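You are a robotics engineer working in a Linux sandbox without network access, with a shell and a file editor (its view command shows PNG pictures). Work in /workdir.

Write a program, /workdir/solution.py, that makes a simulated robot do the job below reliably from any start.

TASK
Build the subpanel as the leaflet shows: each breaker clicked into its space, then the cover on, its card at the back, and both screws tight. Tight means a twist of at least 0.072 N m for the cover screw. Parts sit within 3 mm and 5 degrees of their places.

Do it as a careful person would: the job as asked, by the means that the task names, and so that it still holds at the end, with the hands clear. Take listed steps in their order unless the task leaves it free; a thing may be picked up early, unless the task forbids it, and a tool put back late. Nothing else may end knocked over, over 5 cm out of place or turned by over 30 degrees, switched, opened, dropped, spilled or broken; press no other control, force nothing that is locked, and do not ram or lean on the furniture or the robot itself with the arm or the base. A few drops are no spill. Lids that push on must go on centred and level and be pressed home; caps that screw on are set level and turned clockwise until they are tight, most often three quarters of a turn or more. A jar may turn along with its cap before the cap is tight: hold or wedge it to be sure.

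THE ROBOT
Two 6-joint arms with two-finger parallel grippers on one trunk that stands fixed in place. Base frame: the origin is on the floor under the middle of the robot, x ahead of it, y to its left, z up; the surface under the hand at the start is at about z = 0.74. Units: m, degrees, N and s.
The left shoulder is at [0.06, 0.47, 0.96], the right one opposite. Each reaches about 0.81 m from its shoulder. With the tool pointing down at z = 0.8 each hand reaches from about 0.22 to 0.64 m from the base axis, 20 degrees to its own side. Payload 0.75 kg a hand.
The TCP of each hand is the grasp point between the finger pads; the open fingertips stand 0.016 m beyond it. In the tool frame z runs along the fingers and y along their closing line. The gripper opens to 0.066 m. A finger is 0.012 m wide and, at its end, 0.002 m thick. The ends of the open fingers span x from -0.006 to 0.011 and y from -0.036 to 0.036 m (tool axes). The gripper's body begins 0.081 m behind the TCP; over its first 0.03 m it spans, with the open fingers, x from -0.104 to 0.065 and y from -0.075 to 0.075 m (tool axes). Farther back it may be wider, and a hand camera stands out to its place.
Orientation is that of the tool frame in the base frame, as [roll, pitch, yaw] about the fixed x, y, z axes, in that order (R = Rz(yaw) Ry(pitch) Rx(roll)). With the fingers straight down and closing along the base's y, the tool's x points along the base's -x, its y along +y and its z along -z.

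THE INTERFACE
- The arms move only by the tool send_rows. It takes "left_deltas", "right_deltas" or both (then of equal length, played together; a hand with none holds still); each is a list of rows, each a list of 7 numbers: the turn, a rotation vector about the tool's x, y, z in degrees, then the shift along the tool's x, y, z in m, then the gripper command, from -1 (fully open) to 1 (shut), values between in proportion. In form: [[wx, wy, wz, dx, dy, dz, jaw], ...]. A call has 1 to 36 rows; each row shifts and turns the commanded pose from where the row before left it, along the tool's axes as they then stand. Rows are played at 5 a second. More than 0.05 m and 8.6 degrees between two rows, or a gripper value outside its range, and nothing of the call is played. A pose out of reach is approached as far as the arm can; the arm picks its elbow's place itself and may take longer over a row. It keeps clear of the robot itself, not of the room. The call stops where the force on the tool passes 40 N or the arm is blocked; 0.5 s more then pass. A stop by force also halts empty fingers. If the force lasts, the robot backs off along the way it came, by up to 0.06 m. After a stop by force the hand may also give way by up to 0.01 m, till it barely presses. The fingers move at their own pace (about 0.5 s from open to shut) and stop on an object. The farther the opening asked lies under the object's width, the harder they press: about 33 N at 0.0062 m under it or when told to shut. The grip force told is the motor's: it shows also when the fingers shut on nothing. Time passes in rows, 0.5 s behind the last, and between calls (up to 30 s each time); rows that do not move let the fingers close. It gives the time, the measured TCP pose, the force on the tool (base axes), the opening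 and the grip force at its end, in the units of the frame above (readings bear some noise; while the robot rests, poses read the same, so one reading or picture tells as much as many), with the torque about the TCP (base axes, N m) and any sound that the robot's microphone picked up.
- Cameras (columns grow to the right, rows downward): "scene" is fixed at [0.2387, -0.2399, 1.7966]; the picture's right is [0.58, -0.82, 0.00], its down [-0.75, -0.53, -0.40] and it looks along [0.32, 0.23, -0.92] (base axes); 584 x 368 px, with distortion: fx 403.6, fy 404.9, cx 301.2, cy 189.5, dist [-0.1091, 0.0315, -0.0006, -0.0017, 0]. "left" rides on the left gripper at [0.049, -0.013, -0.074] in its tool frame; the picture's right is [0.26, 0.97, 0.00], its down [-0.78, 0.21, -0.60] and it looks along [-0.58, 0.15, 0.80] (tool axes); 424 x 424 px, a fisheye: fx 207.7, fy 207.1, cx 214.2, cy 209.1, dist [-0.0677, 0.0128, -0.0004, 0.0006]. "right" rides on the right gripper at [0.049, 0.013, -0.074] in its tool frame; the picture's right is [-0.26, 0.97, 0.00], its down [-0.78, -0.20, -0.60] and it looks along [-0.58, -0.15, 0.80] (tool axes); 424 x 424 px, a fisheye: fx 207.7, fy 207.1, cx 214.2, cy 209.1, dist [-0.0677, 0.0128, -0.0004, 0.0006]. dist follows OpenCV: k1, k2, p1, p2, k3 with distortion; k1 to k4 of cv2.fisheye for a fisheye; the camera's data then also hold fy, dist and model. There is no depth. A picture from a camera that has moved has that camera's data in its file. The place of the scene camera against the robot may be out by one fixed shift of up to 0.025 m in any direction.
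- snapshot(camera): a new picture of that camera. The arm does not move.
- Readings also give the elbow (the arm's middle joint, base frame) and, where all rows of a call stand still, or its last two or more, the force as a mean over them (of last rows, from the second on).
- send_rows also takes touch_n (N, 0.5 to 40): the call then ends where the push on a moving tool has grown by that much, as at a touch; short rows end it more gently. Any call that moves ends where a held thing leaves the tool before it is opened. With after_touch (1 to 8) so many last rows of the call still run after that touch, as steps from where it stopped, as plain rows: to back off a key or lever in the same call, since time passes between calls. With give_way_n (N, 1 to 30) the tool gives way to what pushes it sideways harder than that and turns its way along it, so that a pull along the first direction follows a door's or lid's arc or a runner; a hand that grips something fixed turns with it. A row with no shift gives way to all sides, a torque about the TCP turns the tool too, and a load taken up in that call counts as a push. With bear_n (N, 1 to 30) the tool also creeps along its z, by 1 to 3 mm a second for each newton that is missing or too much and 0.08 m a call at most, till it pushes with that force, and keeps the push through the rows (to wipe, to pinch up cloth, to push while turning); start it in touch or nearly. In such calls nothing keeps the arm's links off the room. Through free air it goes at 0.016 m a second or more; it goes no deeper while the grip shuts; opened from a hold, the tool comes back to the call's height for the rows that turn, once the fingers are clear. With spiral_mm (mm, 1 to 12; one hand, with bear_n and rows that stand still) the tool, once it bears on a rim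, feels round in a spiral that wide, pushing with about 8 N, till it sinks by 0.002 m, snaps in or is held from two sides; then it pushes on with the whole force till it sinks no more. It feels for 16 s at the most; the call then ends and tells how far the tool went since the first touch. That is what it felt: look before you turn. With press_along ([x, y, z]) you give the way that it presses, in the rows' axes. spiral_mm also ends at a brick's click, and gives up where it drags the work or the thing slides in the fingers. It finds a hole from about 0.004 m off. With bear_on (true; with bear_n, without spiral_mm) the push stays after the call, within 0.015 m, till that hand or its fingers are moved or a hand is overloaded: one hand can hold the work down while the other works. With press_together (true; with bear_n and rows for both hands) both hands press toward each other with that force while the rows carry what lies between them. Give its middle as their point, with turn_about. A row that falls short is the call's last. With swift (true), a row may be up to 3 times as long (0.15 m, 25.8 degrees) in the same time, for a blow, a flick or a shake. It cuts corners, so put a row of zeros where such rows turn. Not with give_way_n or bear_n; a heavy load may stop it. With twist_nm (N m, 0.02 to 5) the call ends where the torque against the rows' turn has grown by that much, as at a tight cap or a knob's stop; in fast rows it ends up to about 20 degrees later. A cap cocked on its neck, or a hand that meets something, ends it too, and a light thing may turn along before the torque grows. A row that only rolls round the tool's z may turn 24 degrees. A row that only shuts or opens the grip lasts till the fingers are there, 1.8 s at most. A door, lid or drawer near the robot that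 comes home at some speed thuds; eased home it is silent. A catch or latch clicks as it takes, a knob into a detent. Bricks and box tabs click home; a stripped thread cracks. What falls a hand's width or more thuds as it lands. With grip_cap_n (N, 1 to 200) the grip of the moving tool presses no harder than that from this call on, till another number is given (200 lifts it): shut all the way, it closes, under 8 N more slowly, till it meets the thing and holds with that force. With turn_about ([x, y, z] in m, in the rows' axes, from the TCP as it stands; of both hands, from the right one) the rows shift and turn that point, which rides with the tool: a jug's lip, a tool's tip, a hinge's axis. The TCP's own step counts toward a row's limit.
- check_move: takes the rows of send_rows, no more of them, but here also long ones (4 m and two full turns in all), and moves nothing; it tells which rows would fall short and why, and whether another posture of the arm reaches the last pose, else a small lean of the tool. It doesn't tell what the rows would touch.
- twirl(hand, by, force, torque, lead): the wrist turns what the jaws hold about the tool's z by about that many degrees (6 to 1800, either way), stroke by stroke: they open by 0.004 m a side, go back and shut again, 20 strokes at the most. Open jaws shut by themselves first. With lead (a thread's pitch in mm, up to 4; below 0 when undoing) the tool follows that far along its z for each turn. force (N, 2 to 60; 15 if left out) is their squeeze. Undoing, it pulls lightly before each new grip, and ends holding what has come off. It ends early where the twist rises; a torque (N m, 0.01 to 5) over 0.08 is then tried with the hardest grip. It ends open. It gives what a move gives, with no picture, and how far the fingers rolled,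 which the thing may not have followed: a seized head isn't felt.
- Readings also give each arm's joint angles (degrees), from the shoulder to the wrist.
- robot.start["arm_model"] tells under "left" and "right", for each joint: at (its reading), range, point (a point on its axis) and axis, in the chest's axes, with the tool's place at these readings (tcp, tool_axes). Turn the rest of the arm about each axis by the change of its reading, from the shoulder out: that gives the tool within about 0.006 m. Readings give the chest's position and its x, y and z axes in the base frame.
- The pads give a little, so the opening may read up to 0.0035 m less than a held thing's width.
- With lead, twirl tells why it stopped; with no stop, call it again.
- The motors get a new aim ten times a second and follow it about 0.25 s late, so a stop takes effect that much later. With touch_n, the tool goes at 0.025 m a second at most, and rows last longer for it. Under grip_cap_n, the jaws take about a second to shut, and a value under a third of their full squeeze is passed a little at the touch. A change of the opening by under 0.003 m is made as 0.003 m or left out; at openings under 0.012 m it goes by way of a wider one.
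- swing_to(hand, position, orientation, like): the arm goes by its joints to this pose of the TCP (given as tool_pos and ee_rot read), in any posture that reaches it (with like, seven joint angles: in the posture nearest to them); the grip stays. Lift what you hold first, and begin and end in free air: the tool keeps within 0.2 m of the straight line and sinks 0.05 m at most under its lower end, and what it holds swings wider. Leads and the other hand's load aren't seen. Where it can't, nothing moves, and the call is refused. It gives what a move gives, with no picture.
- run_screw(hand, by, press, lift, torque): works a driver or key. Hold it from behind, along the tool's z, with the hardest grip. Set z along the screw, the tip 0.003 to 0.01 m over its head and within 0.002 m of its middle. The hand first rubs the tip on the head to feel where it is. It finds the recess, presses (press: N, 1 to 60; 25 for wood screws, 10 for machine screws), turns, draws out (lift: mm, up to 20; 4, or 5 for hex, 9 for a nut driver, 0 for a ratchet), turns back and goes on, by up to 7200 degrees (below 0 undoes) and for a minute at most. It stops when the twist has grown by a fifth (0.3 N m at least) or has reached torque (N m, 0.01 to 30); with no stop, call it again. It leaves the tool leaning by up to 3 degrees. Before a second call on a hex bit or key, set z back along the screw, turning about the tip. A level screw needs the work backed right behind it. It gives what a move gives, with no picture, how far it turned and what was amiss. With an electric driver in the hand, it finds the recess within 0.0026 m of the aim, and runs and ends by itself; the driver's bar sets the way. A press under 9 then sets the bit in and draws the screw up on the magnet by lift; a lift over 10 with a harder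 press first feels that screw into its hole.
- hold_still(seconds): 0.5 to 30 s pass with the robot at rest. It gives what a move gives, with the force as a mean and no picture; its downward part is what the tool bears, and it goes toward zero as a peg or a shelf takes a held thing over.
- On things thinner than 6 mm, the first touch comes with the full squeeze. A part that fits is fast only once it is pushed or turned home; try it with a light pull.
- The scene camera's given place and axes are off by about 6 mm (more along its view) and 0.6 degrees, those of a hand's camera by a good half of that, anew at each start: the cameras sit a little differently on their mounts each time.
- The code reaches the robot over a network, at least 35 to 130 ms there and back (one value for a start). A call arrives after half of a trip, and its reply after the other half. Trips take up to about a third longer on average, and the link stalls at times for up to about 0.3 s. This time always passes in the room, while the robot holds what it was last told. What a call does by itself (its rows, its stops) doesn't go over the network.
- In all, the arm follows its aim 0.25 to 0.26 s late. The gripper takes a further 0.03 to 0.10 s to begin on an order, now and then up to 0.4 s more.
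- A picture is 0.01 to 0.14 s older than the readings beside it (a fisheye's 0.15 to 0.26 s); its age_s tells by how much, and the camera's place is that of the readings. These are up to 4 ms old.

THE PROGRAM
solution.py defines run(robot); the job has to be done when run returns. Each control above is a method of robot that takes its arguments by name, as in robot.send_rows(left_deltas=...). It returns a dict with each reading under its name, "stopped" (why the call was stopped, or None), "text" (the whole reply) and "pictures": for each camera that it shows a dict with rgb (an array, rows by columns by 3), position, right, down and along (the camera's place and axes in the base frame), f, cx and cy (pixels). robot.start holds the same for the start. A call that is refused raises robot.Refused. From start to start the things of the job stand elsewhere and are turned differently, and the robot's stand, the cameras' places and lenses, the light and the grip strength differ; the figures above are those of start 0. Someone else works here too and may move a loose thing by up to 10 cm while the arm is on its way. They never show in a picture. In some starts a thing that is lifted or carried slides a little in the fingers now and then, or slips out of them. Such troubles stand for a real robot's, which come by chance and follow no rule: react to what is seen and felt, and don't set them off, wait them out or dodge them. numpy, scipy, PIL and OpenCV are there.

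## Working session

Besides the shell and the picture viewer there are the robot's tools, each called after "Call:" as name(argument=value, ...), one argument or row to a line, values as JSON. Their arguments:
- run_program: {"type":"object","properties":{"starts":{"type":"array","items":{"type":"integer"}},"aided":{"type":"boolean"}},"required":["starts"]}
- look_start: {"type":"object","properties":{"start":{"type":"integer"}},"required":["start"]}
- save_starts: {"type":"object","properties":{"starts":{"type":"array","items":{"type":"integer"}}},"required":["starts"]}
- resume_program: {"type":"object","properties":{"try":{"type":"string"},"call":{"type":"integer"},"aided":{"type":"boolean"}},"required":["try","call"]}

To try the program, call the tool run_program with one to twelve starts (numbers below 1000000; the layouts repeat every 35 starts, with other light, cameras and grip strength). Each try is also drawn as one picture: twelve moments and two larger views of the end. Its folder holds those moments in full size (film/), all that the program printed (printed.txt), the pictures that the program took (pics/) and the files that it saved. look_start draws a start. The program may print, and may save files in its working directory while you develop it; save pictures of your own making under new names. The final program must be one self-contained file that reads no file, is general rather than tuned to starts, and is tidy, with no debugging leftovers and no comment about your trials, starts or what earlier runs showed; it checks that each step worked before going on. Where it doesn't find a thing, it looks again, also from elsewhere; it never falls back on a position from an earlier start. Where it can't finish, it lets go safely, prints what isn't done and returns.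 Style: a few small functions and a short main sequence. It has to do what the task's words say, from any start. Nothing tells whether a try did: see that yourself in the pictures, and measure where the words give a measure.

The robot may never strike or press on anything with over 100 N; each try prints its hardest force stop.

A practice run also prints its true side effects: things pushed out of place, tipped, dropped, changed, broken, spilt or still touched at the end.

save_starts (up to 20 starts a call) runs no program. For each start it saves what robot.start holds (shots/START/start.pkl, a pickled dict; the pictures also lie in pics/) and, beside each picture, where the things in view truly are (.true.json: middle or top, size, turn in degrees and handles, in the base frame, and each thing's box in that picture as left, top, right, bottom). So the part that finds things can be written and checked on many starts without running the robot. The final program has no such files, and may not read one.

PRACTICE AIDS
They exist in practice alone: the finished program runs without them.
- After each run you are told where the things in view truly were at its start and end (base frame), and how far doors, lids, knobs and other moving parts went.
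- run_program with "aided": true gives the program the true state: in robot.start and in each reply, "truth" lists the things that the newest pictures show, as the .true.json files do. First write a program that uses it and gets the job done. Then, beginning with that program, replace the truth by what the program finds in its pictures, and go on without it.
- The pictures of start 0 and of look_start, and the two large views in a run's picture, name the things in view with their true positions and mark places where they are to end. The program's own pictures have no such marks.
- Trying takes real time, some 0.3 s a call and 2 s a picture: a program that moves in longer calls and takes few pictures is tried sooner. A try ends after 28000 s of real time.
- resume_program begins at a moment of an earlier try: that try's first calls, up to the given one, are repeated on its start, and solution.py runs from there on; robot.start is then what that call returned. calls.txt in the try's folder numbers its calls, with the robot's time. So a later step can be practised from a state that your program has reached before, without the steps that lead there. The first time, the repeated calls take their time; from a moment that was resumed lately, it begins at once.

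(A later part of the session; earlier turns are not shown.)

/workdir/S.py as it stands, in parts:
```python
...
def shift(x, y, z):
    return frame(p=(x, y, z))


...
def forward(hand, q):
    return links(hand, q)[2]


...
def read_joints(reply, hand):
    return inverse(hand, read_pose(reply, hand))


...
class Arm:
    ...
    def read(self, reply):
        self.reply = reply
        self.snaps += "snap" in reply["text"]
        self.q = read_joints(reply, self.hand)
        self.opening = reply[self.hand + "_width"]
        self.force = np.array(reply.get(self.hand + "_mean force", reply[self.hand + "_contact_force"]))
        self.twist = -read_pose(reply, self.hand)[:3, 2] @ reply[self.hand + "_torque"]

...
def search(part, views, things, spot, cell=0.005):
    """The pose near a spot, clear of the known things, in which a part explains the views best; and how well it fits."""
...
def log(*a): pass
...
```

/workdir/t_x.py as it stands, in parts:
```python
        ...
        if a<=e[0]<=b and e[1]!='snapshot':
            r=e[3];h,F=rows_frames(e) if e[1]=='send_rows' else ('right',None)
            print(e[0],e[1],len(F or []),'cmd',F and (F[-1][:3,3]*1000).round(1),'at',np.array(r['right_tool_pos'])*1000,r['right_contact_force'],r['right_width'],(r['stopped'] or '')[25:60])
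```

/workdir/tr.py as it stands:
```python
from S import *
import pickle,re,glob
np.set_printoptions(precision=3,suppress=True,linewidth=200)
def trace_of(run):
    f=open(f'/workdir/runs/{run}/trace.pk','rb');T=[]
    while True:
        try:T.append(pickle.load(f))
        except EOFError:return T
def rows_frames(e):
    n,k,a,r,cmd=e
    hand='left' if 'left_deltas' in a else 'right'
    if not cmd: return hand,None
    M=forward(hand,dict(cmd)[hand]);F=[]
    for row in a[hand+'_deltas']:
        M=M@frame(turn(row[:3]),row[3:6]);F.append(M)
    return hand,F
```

```bash
cd /workdir; for s in 38 85 87 91; do echo == $s; grep -vE "inspect|^\[[0-9 s]*\] confirm|held " runs/051_start$s/log.txt | sed -E "s/array//g; s/ +/ /g" | cut -c1-130 | sed -n '1,/watched/p' | head -30; done
```

```text
== 38
[104 229s] surveyed ('box', ([ 0.57 , -0.099, 0.777])) ('cover', ([0.74 , 0.259, 0.756])) ('leaflet', ([ 0.808, -0.136, 0.874])) (
[112 249s] taken blue 0.0434 [ 0.9 -0.3 0.9 -0.2 0.1 0. ]
[129 287s] taken red 0.0434 [-0.2 1.2 -0.3 0.3 0.3 -0.2]
[150 329s] taken driver 0.032 [ 1. 0.6 1.6 -0. -0.5 0.2]
[165 358s] taken red 0.0434 [ 0.2 -0.9 -0.5 -0.3 0.1 -0. ]
[188 409s] pinched screw 0.0078 v21 truth cover screw [-2.1 -0.7 0.8] tilt 82
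[189 411s] taken screw 0.0078 [ 1.5 0.6 -13.9 0.1 -0.3 -0.1]
[214 461s] drag lead [-0.0102 0.0084 0. ] [17.87 0.77 -6.81]
[216 464s] drag lead [-0.0098 0.0087 0. ] [16.53 -0.56 -7.96]
[218 467s] drag lead [-0.0098 0.0072 0. ] [16.05 0.63 -7.78]
[220 468s] drag lead [-0.0059 0.0045 0. ] [ 6.17 -2.77 -12.21]
[233 491s] taken yellow 0.0593 [-0.8 0.7 1.4 0.5 -0.6 0.4]
[246 524s] shoved cover [-0.0869 0.0233] [ -3.0023 6.4177 -10.7119 0.7217 1.2987 0.6457] [ 7.88 -4.5 -1.98]
[346 735s] surveyed ('box', ([ 0.318, -0.091, 0.777])) ('cover', ([0.74 , 0.258, 0.755])) ('leaflet', ([ 0.808, -0.136, 0.874])) (
[353 756s] shoved cover [-0.0869 0.0233] [ -3.3839 5.2142 -10.024 0.5373 1.2405 0.7423] [ 7.55 -4.43 -2.02]
[452 957s] surveyed ('box', ([ 0.318, -0.091, 0.777])) ('cover', ([0.739, 0.259, 0.756])) ('leaflet', ([ 0.807, -0.133, 0.875])) (
[459 979s] shoved cover [-0.0869 0.0233] [ -6.0636 3.2325 -10.6198 0.1629 1.1218 0.7408] [ 6.07 -3.68 -2.85]
[558 1180s] surveyed ('box', ([ 0.318, -0.09 , 0.777])) ('cover', ([0.739, 0.258, 0.755])) ('leaflet', ([ 0.808, -0.137, 0.874])) 
[565 1201s] shoved cover [-0.0869 0.0233] [-5.0471 5.6157 -9.8641 0.1946 1.2194 1.0924] [ 6.67 -4.23 -3.12]
[666 1416s] surveyed ('box', ([ 0.318, -0.091, 0.777])) ('cover', ([0.739, 0.258, 0.755])) ('leaflet', ([ 0.807, -0.134, 0.875])) 
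[673 1437s] shoved cover [-0.0869 0.0233] [ -3.971 6.1276 -10.1418 0.2099 1.0125 0.717 ] [ 6.73 -4.23 -3. ]
[772 1646s] surveyed ('box', ([ 0.318, -0.09 , 0.777])) ('cover', ([0.739, 0.258, 0.755])) ('leaflet', ([ 0.808, -0.137, 0.875])) 
[772 1646s] SETBACK the cover cannot be taken
[870 1845s] surveyed ('box', ([ 0.318, -0.091, 0.777])) ('cover', ([0.739, 0.258, 0.755])) ('leaflet', ([ 0.808, -0.136, 0.873])) 
[876 1866s] shoved cover [-0.0869 0.0233] [ -3.7023 4.082 -10.3866 0.4244 1.1584 0.7072] [ 7.73 -4.3 -2.41]
[975 2072s] surveyed ('box', ([ 0.318, -0.091, 0.777])) ('cover', ([0.739, 0.258, 0.756])) ('leaflet', ([ 0.807, -0.134, 0.875])) 
[981 2092s] shoved cover [-0.0869 0.0233] [ -5.1456 1.7431 -10.6758 0.276 0.9757 0.5957] [ 6.88 -4.41 -3.81]
[1080 2300s] surveyed ('box', ([ 0.318, -0.09 , 0.777])) ('cover', ([0.739, 0.258, 0.755])) ('leaflet', ([ 0.808, -0.137, 0.874]))
[1086 2321s] shoved cover [-0.0869 0.0233] [ -3.4611 1.4718 -10.0581 0.2781 0.5245 0.8499] [ 7.28 -4.16 -3.09]
[1151 2435s] Traceback (most recent call last):
== 85
[102 224s] surveyed ('box', ([ 0.569, -0.101, 0.777])) ('cover', ([0.69 , 0.239, 0.756])) ('leaflet', ([ 0.84 , -0.151, 0.874])) (
[111 241s] taken red 0.0432 [ 1.5 0.7 2.4 0.1 -0.1 0.1]
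[129 280s] taken yellow 0.0433 [-0. -0.2 0.4 0.6 -0.9 0.1]
[145 316s] taken blue 0.0432 [ 0.9 0.2 0.2 -0.1 -0.4 0. ]
[161 345s] taken driver 0.0322 [ 1.2 0.6 0.4 0.7 -0.3 0.1]
[175 375s] drag lead [-0.0105 0.008 0. ] [17.17 1.28 -6.08]
[177 378s] drag lead [-0.0089 0.0064 0. ] [16.26 -0.26 -7.67]
[179 381s] drag lead [-0.0086 0.0051 0. ] [14.3 0.51 -9.18]
[191 403s] taken yellow 0.0432 [-1.1 -0.8 0.7 -0. 0. 0.3]
[206 436s] shoved cover [-0.0869 0.0233] [ -3.9287 4.5181 -11.1832 1.0685 1.4863 0.1094] [ 8.15 -3.7 -1.24]
[305 646s] surveyed ('box', ([ 0.321, -0.092, 0.778])) ('cover', ([0.673, 0.24 , 0.756])) ('leaflet', ([ 0.84 , -0.147, 0.873])) (
[311 667s] shoved cover [-0.0869 0.0233] [ -3.3117 1.3977 -10.5813 0.2489 1.266 0.5042] [ 6.44 -5.21 -2.85]
[410 878s] surveyed ('box', ([ 0.322, -0.092, 0.777])) ('cover', ([0.663, 0.242, 0.756])) ('leaflet', ([ 0.84 , -0.147, 0.875])) (
[416 898s] shoved cover [-0.0869 0.0233] [ -5.3359 2.9286 -10.6581 0.7719 1.5213 0.535 ] [ 5.94 -5.42 -2.55]
[515 1103s] surveyed ('box', ([ 0.322, -0.092, 0.777])) ('cover', ([0.652, 0.243, 0.756])) ('leaflet', ([ 0.84 , -0.148, 0.875])) 
[522 1120s] taken yellow 0.0433 [-1.3 0. 0.5 0.2 0.2 0.1]
[535 1148s] shoved cover [-0.0869 0.0233] [ -7.4548 4.133 -11.1022 1.0478 1.5006 0.0598] [ 6.73 -3.1 -2.8 ]
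[634 1356s] surveyed ('box', ([ 0.322, -0.092, 0.777])) ('cover', ([0.638, 0.244, 0.756])) ('leaflet', ([ 0.838, -0.146, 0.876])) 
[634 1356s] SETBACK the cover cannot be taken
[732 1563s] surveyed ('box', ([ 0.322, -0.092, 0.777])) ('cover', ([0.638, 0.244, 0.756])) ('leaflet', ([ 0.837, -0.149, 0.877])) 
[743 1589s] taken blue 0.0433 [-1.1 0.2 -1.1 -0. 0.7 0.1]
[760 1624s] drag lead [-0.0015 0.0008 0. ] [ 7.57 -5.27 -3.11]
[762 1626s] drag lead [-0. 0. 0.] [ 5.76 -3.78 -4.81]
[779 1656s] taken cover 0.0117 [ 1. 0.6 -0.2 0.2 -0. -0.3]
[782 1661s] watched cover 0.8076 [-1.2 4. -0.2 -0.8 0.9 0.2] v69 truth panel cover [0.7 0.2 2.1] tilt 1
== 87
[120 270s] surveyed ('box', ([ 0.569, -0.07 , 0.777])) ('cover', ([0.711, 0.253, 0.755])) ('leaflet', ([ 0.85 , -0.082, 0.874])) (
[128 288s] taken blue 0.0432 [-0.2 -0.6 0.4 0.3 0.7 -0.8]
[143 321s] blocked [-5.5297 0.8893 -9.1446 0.4681 1.4496 -0.6669] [ 0.97 4.39 30.16]
[144 322s] SETBACK something is in the left hand's way
[241 528s] surveyed ('box', ([ 0.568, -0.045, 0.778])) ('cover', ([0.711, 0.253, 0.755])) ('leaflet', ([ 0.85 , -0.084, 0.874])) (
[252 553s] taken red 0.0435 [-1. 1.2 -1.9 0.6 0.6 0.1]
[269 589s] taken driver 0.0322 [ 1.1 -0.7 -0.1 0.4 -0.2 0. ]
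[284 622s] drag lead [-0.0104 0.0049 -0. ] [17.62 4.63 -6.53]
[286 624s] drag lead [-0.0085 0.0026 0. ] [16.09 2.65 -7.8 ]
[288 628s] drag lead [-0.0069 0.0004 0. ] [14.18 3.02 -8.47]
[300 650s] taken yellow 0.0432 [-1. -1.1 1.9 -0.1 -0.1 -0.1]
[314 680s] taken blue 0.0432 [ 0.6 0.2 0.5 0.3 0. -0. ]
[327 712s] shoved cover [-0.0869 0.0233] [-3.0304 2.682 -1.2766 0.0495 0.2772 -0.0488] [ 8.5 -3.16 2.42]
[425 919s] surveyed ('box', ([ 0.321, -0.085, 0.779])) ('cover', ([0.642, 0.265, 0.755])) ('leaflet', ([ 0.849, -0.082, 0.874])) (
[433 937s] taken blue 0.0435 [-0.7 -0.5 1.8 -0. 0.6 0.3]
[449 966s] drag lead [-0.0007 0.0009 0. ] [ 7.29 -3.24 -3.88]
[451 967s] drag lead [-0.0006 0.0017 0. ] [ 6.98 -2.8 -4.43]
[463 983s] taken cover 0.0116 [-0. -1.3 0.6 -0.3 -0.5 -0.4]
[471 999s] SETBACK the cover cannot be taken
[568 1204s] surveyed ('box', ([ 0.321, -0.085, 0.778])) ('cover', ([0.462, 0.278, 0.755])) ('leaflet', ([ 0.85 , -0.083, 0.874])) 
[578 1226s] taken cover 0.0116 [ 0.3 -0.6 1.4 0.2 0. -0.2]
[582 1236s] watched cover 0.8327 [-0.2 1.5 0.1 -1. -0.7 -0.4] v64 truth panel cover [ 0.8 -2.4 0.1] tilt 1
== 91
[101 209s] surveyed ('box', ([ 0.564, -0.052, 0.778])) ('cover', ([0.677, 0.366, 0.755])) ('leaflet', ([ 0.854, -0.081, 0.874])) (
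[107 221s] taken blue 0.0594 [-1.2 0.2 -0.4 -0.2 0. -0. ]
[121 252s] taken yellow 0.0433 [ 0.1 1.6 0.8 0.1 -0.1 -0.4]
[140 292s] taken driver 0.0306 [ 0.9 1. 7.6 0.6 -0.2 -0. ]
[157 326s] drag lead [-0.0192 -0.0119 -0. ] [18.9 -2.53 -0.18]
[159 329s] drag lead [-0.02 -0.016 -0. ] [21.17 0.23 -0.96]
[161 332s] drag lead [-0.02 -0.0161 0. ] [19.92 1.96 -2.24]
[163 335s] drag lead [-0.02 -0.0084 0. ] [12.95 9.34 1.92]
[165 337s] drag lead [-0.0148 -0.0053 0. ] [12.07 -5.48 0.07]
[179 356s] taken red 0.0433 [-1. 1.1 -3. 0.6 0.2 0.1]
[192 385s] shoved cover [-0.0869 0.0233] [-3.5048 0.437 -1.1993 -0.0264 0.6843 -0.1823] [ 6.7 -2.5 1.75]
[290 573s] surveyed ('box', ([ 0.32 , -0.076, 0.778])) ('cover', ([0.637, 0.371, 0.755])) ('leaflet', ([ 0.853, -0.082, 0.874])) (
[297 587s] taken blue 0.0433 [ 1. -0. 0.6 -0.1 -0. 0.1]
[313 617s] drag lead [-0.0002 -0.0017 -0. ] [ 7.23 -1.7 -3.05]
[315 619s] drag lead [ 0.0009 -0.0007 0. ] [ 6.35 -2.13 -4.57]
[333 650s] taken cover 0.0117 [-0.6 -0.1 1. 0.1 -0.4 -0. ]
[337 666s] SETBACK the cover is not in the fingers
[444 886s] surveyed ('box', ([ 0.32 , -0.076, 0.778])) ('cover', ([0.535, 0.301, 0.755])) ('leaflet', ([ 0.854, -0.08 , 0.874])) (
[455 907s] taken cover 0.0117 [-0.4 1.6 1.4 0.6 -0.1 -0.1]
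[458 912s] watched cover 0.8084 [-1.6 4. 0.2 0.1 0.7 0. ] v51 truth panel cover [5.7 1.5 0.4] tilt 1
```

```bash
cd /workdir; f(){ awk -v a=$2 -v b=$3 '{n=substr($1,2)+0} n>=a&&n<=b' runs/051_start$1/log.txt | sed -E 's/ [0-9]+s\]/]/; s/send_rows //; s/ +/ /g' | cut -c1-${4:-170}; echo; }; f 49 410 421; f 49 694 713; f 55 444 462;  f 54 313 428 620; f 54 735 842 500
```

```text
[410] taken yellow 0.0432 [-0.3 0.2 0.9 -0.2 -0. -0.3]
[412] held yellow 0.8032 [ 0.3 -0.8 -0.7 -0.5 0.3 -0.4] v59 truth single breaker [7.7 3. 1.2] tilt 1
[417] confirm yellow 0.4673 [-1.4 0.9 0.5 0. 0.1 -0. ] v60 truth single breaker [7.3 3.2 1. ] tilt 0
[420] inspect screw 0.0183 [ 4.4 -0.6 0. 0. 0. 28.4] v61 truth single breaker [207.7 -29.4 8.5] tilt 90
[420] SETBACK the screw is not where it was

[702] inspect screw 0.6167 [ 1.1 -0.6 0. 0. -0. -9. ] v89 truth single breaker [-21.2 -60.6 38.5] tilt 0
[702] inspect screw 0.6167 [ 1.1 -0.6 0. 0. -0. -9. ] v90 truth single breaker [-21.2 -60.6 38.5] tilt 0
[702] inspect screw 0.6167 [ 1.1 -0.6 0. 0. -0. -9. ] v91 truth single breaker [-21.2 -60.6 38.5] tilt 0
[711] pinched screw 0.0 v92 truth cover screw [ 6.6 3.8 -2.4] tilt 82
[712] taken screw 0.0 [ 1.3 -0.7 -14.9 -0.2 -0.1 0.1]
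[712] SETBACK the screw is not in the fingers

[452] inspect screw 0.6661 [ 0.5 0.3 0. -0. -0. -3.9] v71 truth cover screw [ 3.2 0.8 -0.5] tilt 82
[452] inspect screw 0.6661 [ 0.5 0.3 0. -0. -0. -3.9] v72 truth cover screw [ 3.2 0.8 -0.5] tilt 82
[452] inspect screw 0.6661 [ 0.5 0.3 0. -0. -0. -3.9] v73 truth cover screw [ 3.2 0.8 -0.5] tilt 82
[460] pinched screw 0.0024 v74 truth cover screw [3.5 4.5 1. ] tilt 90
[461] taken screw 0.0024 [ 1.6 -1.1 -15.4 -0.4 -0.5 0.1]
[461] SETBACK the screw is not in the fingers

[322] inspect screw 0.5565 [-0.1 0.2 0. -0. 0. 0.1] v55 truth cover screw [ 1.3 1.2 -0. ] tilt 0
[322] inspect screw 0.5565 [-0.1 0.2 0. -0. 0. 0.1] v56 truth cover screw [ 1.3 1.2 -0. ] tilt 0
[322] inspect screw 0.5565 [-0.1 0.2 0. -0. 0. 0.1] v57 truth cover screw [ 1.3 1.2 -0. ] tilt 0
[333] pinched screw 0.0079 v58 truth cover screw [ 1.7 1.3 -0. ] tilt 1
[334] taken screw 0.0079 [ 1.2 -0.2 -15.9 -0.1 -0.2 0.2]
[334] facing (-0.002, np.float64(10.69608023345833), 190) [ 10.1701 18.4721 123.8583 39.9846 66.3431 38.2443]
[337] confirm box 0.6839 [ 0.5 -0.1 1.1 0.2 0.2 -0.1] v59 truth subpanel box [ -0.1 0.4 -11.6] tilt 0
[339] confirm box 0.6815 [-0. -0.1 -0.1 -0. 0. -0. ] v60 truth subpanel box [ -0.1 0.5 -11.5] tilt 0
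[342] aimed [ 0.6 -0.1 0. 0.1 -0. 0. ] 6.8 -0.39
[384] feel -1.3,-2.1,5.1/1.4 -0.5,-1.7,3.4/1.2 -0.0,-0.5,2.8/1.1 -0.1,-0.4,1.9/1.2 0.1,0.0,1.6/1.2 0.4,0.4,1.0/1.3 0.1,0.8,0.2/0.8 0.5,0.8,-0.4/1.1 0.5,1.1,-1.0/0.8 0.9,1.0,-1.3/2.3 1.2,1.4,-1.3/2.9 1.2,1.2,-1.5/4.0 1.7,1.0,-1.6/1.9 2.3,0.9,-1.5/5.2 1.3,1.4,-1.5/5.0 0.4,1.7,-1.5/3.9 -0.0,1.8,-1.6/2.5 -0.2,1.5,-1.7/4.9 1.2,1.1,-1.9/4.8 1.1,1.3,-2.0/3.2 2.7,1.2,-2.2/6.1 2.5,1.4,-2.3/2.3 2.6,1.0,-2.5/5.1 4.2,1.4,-2.8/4.4 3.8,1.7,-2.7/2.0 3.8,1.5,-2.9/5.7 5.4,2.0,-3.4/1.8 5.5,2.1,-3.5/5.8 5.0,2.1,-3.5/2.0 4.9,1.8,-3.4/5.2 4.5,2.1,-3.5/3.2 4.4,1.9,-3.6/6.1 3.8,2.1,-4.0/4.3 3.8,2.2,-4.1/5.6 3.7,1.9,-4.2/4.3 3.4,2.1,-4.
[385] TRIAL -1 0 False calls 46 z -5.6 true [(15, 825)] 0.0077
[385] trial screw v61 truth cover screw [ 0.6 -1.4 4.8] tilt 15
[387] confirm box 0.6749 [-0.3 -0.7 0.2 0. -0. -0. ] v62 truth subpanel box [ 0.2 1.2 -11.7] tilt 0
[395] aimed [ 0.3 0.3 0. -0.2 0.1 -0. ] 5.3 -0.19
[423] feel 0.9,-1.0,3.8/0.8 0.9,-0.8,3.3/1.0 1.1,-0.1,2.3/0.9 1.2,0.1,1.8/1.1 1.4,0.1,1.5/0.9 1.9,0.4,0.6/1.0 2.0,0.5,0.3/1.1 2.4,1.3,-1.0/0.5 2.1,1.5,-1.2/1.1 2.2,1.7,-1.5/0.6 2.8,1.9,-1.6/1.0 2.8,1.7,-2.6/1.2 2.8,2.1,-2.9/1.2 2.9,2.7,-3.3/2.2 3.0,2.6,-3.4/2.2 3.3,2.5,-3.5/3.4 2.9,2.7,-3.3/2.8 2.8,2.7,-3.3/4.5 2.3,2.8,-3.3/4.3 1.4,2.8,-3.3/4.6 1.4,2.7,-3.4/4.6 3.1,2.8,-3.6/4.1 3.3,2.6,-3.7/3.6 3.8,2.6,-3.7/5.0 3.1,2.7,-3.8/4.8 2.9,2.8,-4.0/6.2 4.4,3.0,-4.6/5.2 3.2,3.8,-6.0/1.8 11
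[425] TRIAL -1 1 True calls 38 z -5.4 true [(36, 828)] 0.0024
[425] trial screw v63 truth cover screw [ 0.4 -1.6 7.7] tilt 36
[428] SETBACK the screw is not in the fingers

[738] pinched screw 0.0079 v97 truth cover screw [-0.4 -0.1 0.5] tilt 82
[739] taken screw 0.0079 [ 0.2 0. -17.6 -0.2 -0.2 -0.2]
[739] facing (-0.002, np.float64(11.614666434748859), 130) [ 10.1065 18.7276 123.6478 40.1589 66.8817 38.2491]
[742] confirm box 0.7006 [ 0.1 -0.5 -0.3 -0.1 0. -0.2] v98 truth subpanel box [ 0.1 0.9 -11.7] tilt 0
[744] confirm box 0.6764 [ 0. -0. 0.1 0. -0. -0. ] v99 truth subpanel box [ 0.1 1. -11.7] tilt 0
[750] aimed [-0.1 -0.2 0. -0. 0. -0.1] 7.0 0.25
[791] feel -1.2,-1.8,4.6/1.1 -1.4,-1.1,2.7/1.0 -1.5,-0.9,2.4/1.4 -1.2,-0.5,2.4/0.7 -1.2,-0.3,1.5/0.7 -1.0,-0.3,1.1/0.8 -0.9,-0.2,1.0/1.4 -0.4,-0.1,-0.3/1.3 -0.3,0.3,-0.8/1.0 0.1,1.0,-0.7/1.2 0.1,1.1,-0.8/3.0 1.9,1.1,-0.9/3.2 0.5,0.8,-0.8/2.0 0.5,0.9,-0.9/2.9 0.2,0.9,-1.0/3.6 0.0,0.7,-1.0/3.5 1.0,0.5,-1.1/5.3 1.3,0.8,-1.2/3.0 2.0,0.2,-1.6/3.1 1.7,0.3,-1.6/4.3 3.4,0.9,-1.5/1.2 3.4,1.2,-1.5/3.8 3.0,0.9,-1.7/4.2 4.3,1.4,-2.1/3.4 3.2,0.9,-2.1/2.4 2.9,1.3,-2.2/2.0 2.9,1.1,-2.4/2.1 2.9,1.3,-2.5/5.8 3.6
[792] REAL False [(2, 825)]
[794] confirm box 0.6899 [-0.1 -0.2 -0.1 -0. 0. 0. ] v100 truth subpanel box [ 0.1 1.1 -11.7] tilt 0
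[798] aimed [-0.2 -0.4 0. 0.2 0.2 -0. ] 8.7 -0.1
[835] feel -1.2,-2.1,6.6/1.0 -1.1,-0.8,4.7/1.1 -0.4,-0.2,3.5/1.2 -0.2,-0.0,2.9/0.7 -0.3,0.7,2.1/1.1 -0.3,1.1,1.7/1.1 0.1,0.9,1.5/1.4 0.4,1.0,0.5/1.1 0.2,1.8,-0.5/1.4 0.5,1.9,-0.6/1.0 0.8,2.0,-1.2/1.0 0.8,2.3,-1.5/1.2 1.0,2.2,-1.8/1.2 1.1,2.1,-1.9/3.3 2.3,2.5,-2.0/3.9 1.2,2.8,-1.9/3.1 0.6,2.7,-2.0/3.2 -0.5,2.5,-2.0/2.8 -0.6,2.4,-1.9/3.9 1.7,2.8,-2.2/4.2 1.4,2.8,-2.1/4.3 2.8,2.7,-2.1/2.7 3.1,3.0,-2.2/4.1 2.6,2.7,-2.2/5.3 4.2,2.7,-2.5/3.9 4.2,2.8,-2.6/4.2 4.9,3.2,-2.8/3.7 3.9,3.3,-3.1/3.2 3.2,2.9,-
[836] REAL True [(15, 827)]
[840] entered screw v101 truth cover screw [-3.2 2.7 2.3] tilt 82
```

```bash
cd /workdir; cat > t_feel.py <<'E'
import re,sys,glob,pickle
from S import *
from tr import trace_of
for d in sorted(glob.glob('runs/051_start*')):
    L=open(d+'/log.txt').read().split('\n')
    T={t[0]:t for t in trace_of(d.split('/')[1])}
    for i,l in enumerate(L):
        if ' feel ' in l:
            n=int(l[1:].split()[0]);steps=re.findall(r'(-?[\d.]+),(-?[\d.]+),(-?[\d.]+)/(-?[\d.]+)',l)
            tr=next((x for x in L[i+1:i+6] if 'TRIAL' in x or 'REAL' in x),None)
            m=re.search(r'(True|False).*?\[\((\d+), (\d+)\)',tr)
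            q0=read_joints(T[n-len(steps)][3],'right');out=[]
            for k,s in enumerate(steps):
                r=T[n-len(steps)+1+k][3];q=read_joints(r,'right');qq=q0.copy();qq[2:5]=q[2:5]
                give=(forward('right',qq)@shift(-.007,0,.028)-forward('right',q0)@shift(-.007,0,.028))[2,3]*1000
                if float(s[2])<1.5: out.append('%.0f/%.0f/%.1f'%(float(s[2]),float(s[3]),give))
            if len(out)>14: out=out[:2]+out[2:-4:3]+out[-4:]
            print(d[14:],'near' if q0[0]<25 else 'far',m[1][0],m[2],m[3],len(steps),r['right_grip_force'],r['right_width'],*out)
E
OMP_NUM_THREADS=1 python3 t_feel.py
```

```text
100 near T 12 822 33 33.0 0.0078 1/4/-0.2 1/2/-0.1 -0/2/-0.8 -1/1/0.0 -1/5/0.8 -1/4/1.0 -1/3/0.9 -2/3/0.8 -2/4/0.8 -3/2/0.4 -3/2/0.3 -3/3/0.8 -4/1/1.0 -4/1/0.3
100 far T 2 820 18 33.2 0.0078 1/2/0.4 0/1/0.2 0/3/0.7 0/4/1.3 -2/1/0.7 -3/2/-0.2 -4/1/-0.4 -4/2/-0.4 -5/2/-0.4
49 far F 2 825 29 32.3 0.0076 1/2/-0.2 1/1/-0.0 0/3/-0.0 0/6/0.3 -0/5/0.6 -0/7/0.7 -1/6/0.6 -1/6/0.6 -1/6/0.9 -1/5/0.8 -1/5/0.9 -1/4/0.7 -2/6/0.8
49 far T 1 822 20 33.1 0.0076 1/1/-0.1 1/2/0.0 0/1/0.3 -1/2/-0.1 -1/4/0.5 -2/2/0.6 -2/3/0.6 -3/2/0.5 -4/2/0.5 -4/2/0.5
49 far F 2 825 29 32.9 0.0078 1/5/-0.7 1/5/-0.4 1/4/-0.5 1/4/-0.5 1/3/-1.4 -0/2/-1.7 -1/3/-1.3 -1/4/-0.8 -1/6/-1.1
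49 far F 1 825 35 32.9 0.0078 1/1/-0.1 1/1/-0.2 1/2/-0.2 -1/4/0.5 -1/3/1.0 -1/2/1.7 -2/5/1.2 -2/5/1.3 -2/4/1.2 -3/5/1.3 -3/4/1.1 -3/3/1.1 -3/5/1.4 -3/5/1.3 -3/5/1.0
49 far T 2 824 14 33.3 0.0078 1/1/1.7 0/1/1.7 -1/1/1.7 -1/1/1.6 -1/3/2.3 -2/1/1.6 -3/1/1.9 -3/1/1.3 -4/1/0.5
54 near F 15 825 42 24.4 0.0077 1/1/-0.7 0/1/-0.6 -0/1/-0.4 -1/3/-0.3 -2/5/0.5 -2/2/0.4 -2/3/0.8 -2/5/0.8 -3/6/0.8 -4/2/0.9 -4/6/1.2 -4/4/1.4 -4/7/1.5 -4/6/1.9 -5/5/2.1 -5/6/1.9 -5/4/1.8
54 near T 36 828 28 24.5 0.0024 1/1/0.0 0/1/0.1 -1/0/-0.1 -2/1/0.3 -3/2/0.1 -3/3/1.0 -3/5/1.3 -4/4/1.0 -4/5/1.2 -4/6/1.5 -5/5/1.4 -6/2/1.1
54 near T 3 818 18 24.0 0.0079 1/2/-0.2 1/1/0.0 -0/0/-0.2 -0/1/0.3 -0/1/0.4 -0/2/0.6 -1/3/0.9 -1/3/0.8 -2/2/0.5 -4/1/0.3 -4/1/0.6 -4/1/0.8 -4/1/0.9
54 near F 2 825 41 24.3 0.0079 1/1/0.1 1/1/0.0 -0/1/0.2 -1/3/0.7 -1/3/1.1 -1/5/1.2 -2/4/1.3 -2/4/1.0 -2/2/1.2 -3/5/1.4 -3/5/1.5 -4/6/1.7 -4/6/1.8 -4/4/2.0 -4/7/2.4 -4/9/2.3
54 near T 15 827 37 23.3 0.0077 0/1/-0.2 -0/1/-0.2 -1/1/-0.1 -2/1/0.1 -2/3/0.4 -2/4/0.9 -2/3/1.0 -2/4/1.1 -3/3/0.7 -3/3/0.9 -4/3/0.8 -4/3/1.0 -4/6/1.1 -4/4/1.0
55 near T 3 820 17 28.0 0.0078 1/1/0.3 1/1/0.1 -0/1/0.2 0/2/0.5 -0/2/0.4 -0/2/1.0 -1/2/1.1 -2/1/0.9 -3/1/0.3 -3/1/0.3 -3/1/0.4 -4/1/0.8 -5/1/0.8
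55 far F 6 825 35 27.8 0.0078 1/1/-1.4 0/1/-2.0 -0/2/-1.9 -0/1/-1.3 -1/4/-0.7 -1/4/-0.6 -1/5/0.2 -2/5/0.3 -2/5/-0.1 -3/4/-0.0 -3/5/0.6 -3/3/0.6 -3/4/0.1 -3/5/0.2 -3/5/0.8 -3/5/0.8
55 far F 6 825 43 27.8 0.0078 1/1/0.5 0/1/0.7 -0/1/0.9 -1/1/0.8 -2/2/2.3 -3/1/2.4 -4/3/2.9 -3/4/3.3 -4/6/3.0 -4/4/3.1 -4/6/3.5 -4/5/3.4 -4/5/4.1 -5/5/4.7 -5/6/4.7 -5/7/4.5 -5/6/4.9 -5/7/5.0
55 far T 7 825 17 27.9 0.0078 1/1/2.5 1/1/2.8 -0/1/2.2 -1/1/1.8 -1/1/2.9 -2/1/2.5 -2/1/2.7 -3/2/3.2 -3/2/3.6 -3/3/4.2 -3/2/3.5 -5/2/3.1
79 near T 1 822 17 33.2 0.0077 1/1/-0.1 1/2/0.1 -0/1/-0.0 -0/1/0.2 -1/1/-0.1 -1/1/0.4 -2/1/0.4 -2/1/0.3 -3/4/0.3 -3/2/0.5 -3/2/0.8 -4/1/1.0 -5/2/0.8
79 far T 2 820 15 32.9 0.0077 0/1/0.8 -1/1/-0.0 -2/1/-0.3 -2/1/0.4 -3/1/0.1 -3/1/0.2 -4/1/0.6 -4/1/0.6 -5/1/1.0
80 near T 4 821 17 24.0 0.008 0/2/0.1 -0/1/0.0 -0/1/0.2 -0/1/0.1 -1/2/0.2 -1/2/0.5 -1/3/0.6 -2/2/0.7 -3/2/0.4 -4/2/0.7 -4/2/0.9 -4/2/0.9
80 far T 9 821 19 24.0 0.008 1/1/-0.2 1/0/-0.1 0/1/0.2 0/4/-0.0 -1/3/-0.4 -2/2/-0.0 -3/2/0.2 -4/1/-0.6 -4/0/0.1 -4/2/-0.7
85 near T 5 821 18 33.1 0.0078 1/2/0.2 1/1/0.4 -1/1/0.1 -1/1/0.3 -1/3/0.9 -1/2/0.6 -2/2/0.3 -2/1/0.3 -2/2/0.3 -3/1/0.5 -4/1/0.8 -4/1/0.6 -4/1/0.7
85 far T 4 821 14 32.5 0.0078 1/1/-1.1 0/1/-1.4 -1/1/-1.9 -0/1/-1.7 -1/1/-1.0 -2/1/-1.3 -2/2/-1.2 -3/1/-1.3 -3/1/-0.6 -4/0/-1.1 -5/1/-1.4
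87 far F 6 827 17 26.9 0.0078
87 far T 7 820 16 27.0 0.0078 1/1/0.1 1/4/0.2 1/7/0.5 -0/1/0.2 -0/2/0.2 -1/1/0.4 -2/1/0.3 -2/2/0.4 -3/1/0.5 -4/1/0.0 -4/1/0.1 -4/1/0.3
87 far T 6 819 15 26.8 0.0075 1/1/0.4 1/1/0.5 0/2/0.3 0/2/0.6 -1/2/0.2 -1/1/0.1 -2/1/0.1 -2/1/0.4 -3/2/-0.3 -4/2/0.6 -4/1/0.3 -4/1/0.6
88 far T 2 815 16 32.9 0.0077 1/1/-0.2 0/1/-0.2 0/1/-0.3 -0/2/-0.1 -1/1/-0.3 -2/1/-0.3 -2/2/-0.2 -3/2/0.0 -3/1/-0.1 -4/1/-0.2 -4/2/-0.4
88 near T 1 820 16 32.6 0.0077 1/1/0.6 1/2/0.4 0/2/0.1 -0/2/0.4 -1/2/0.3 -2/1/0.6 -2/1/0.6 -3/1/0.4 -3/1/0.2 -4/2/0.4 -4/2/0.4 -5/1/0.2
88 far T 1 821 16 33.3 0.0077 1/1/0.8 1/1/0.9 0/1/1.3 -1/1/0.7 -1/1/1.3 -1/2/1.2 -2/1/1.6 -2/1/1.8 -3/1/1.4 -4/2/1.9 -4/1/1.9
91 near T 0 820 15 29.0 0.0079 1/1/0.6 0/1/0.5 0/1/0.6 -1/1/0.5 -2/1/0.4 -2/2/0.6 -3/2/0.6 -4/1/0.7 -4/1/-0.0 -4/1/0.3
91 far T 2 820 20 29.2 0.0079 1/1/1.5 1/1/1.3 0/1/1.4 0/1/1.6 -1/1/1.2 -1/1/1.5 -2/1/1.8 -2/1/1.8 -3/1/1.3 -3/1/1.2 -4/1/1.1 -4/1/1.4 -4/1/1.5
99 near T 2 820 15 29.2 0.0075 1/1/0.6 0/1/0.6 0/1/0.6 -1/2/0.6 -2/2/0.5 -2/1/0.7 -3/1/0.7 -4/1/0.5 -5/2/0.5
99 far T 3 820 14 29.0 0.0078 1/1/-0.4 1/1/-1.0 0/1/-1.2 -0/2/-0.3 -1/1/-0.7 -2/1/-0.7 -3/1/-1.6 -3/2/-0.6 -4/0/-0.5 -4/1/-0.9 -5/1/-0.7
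```

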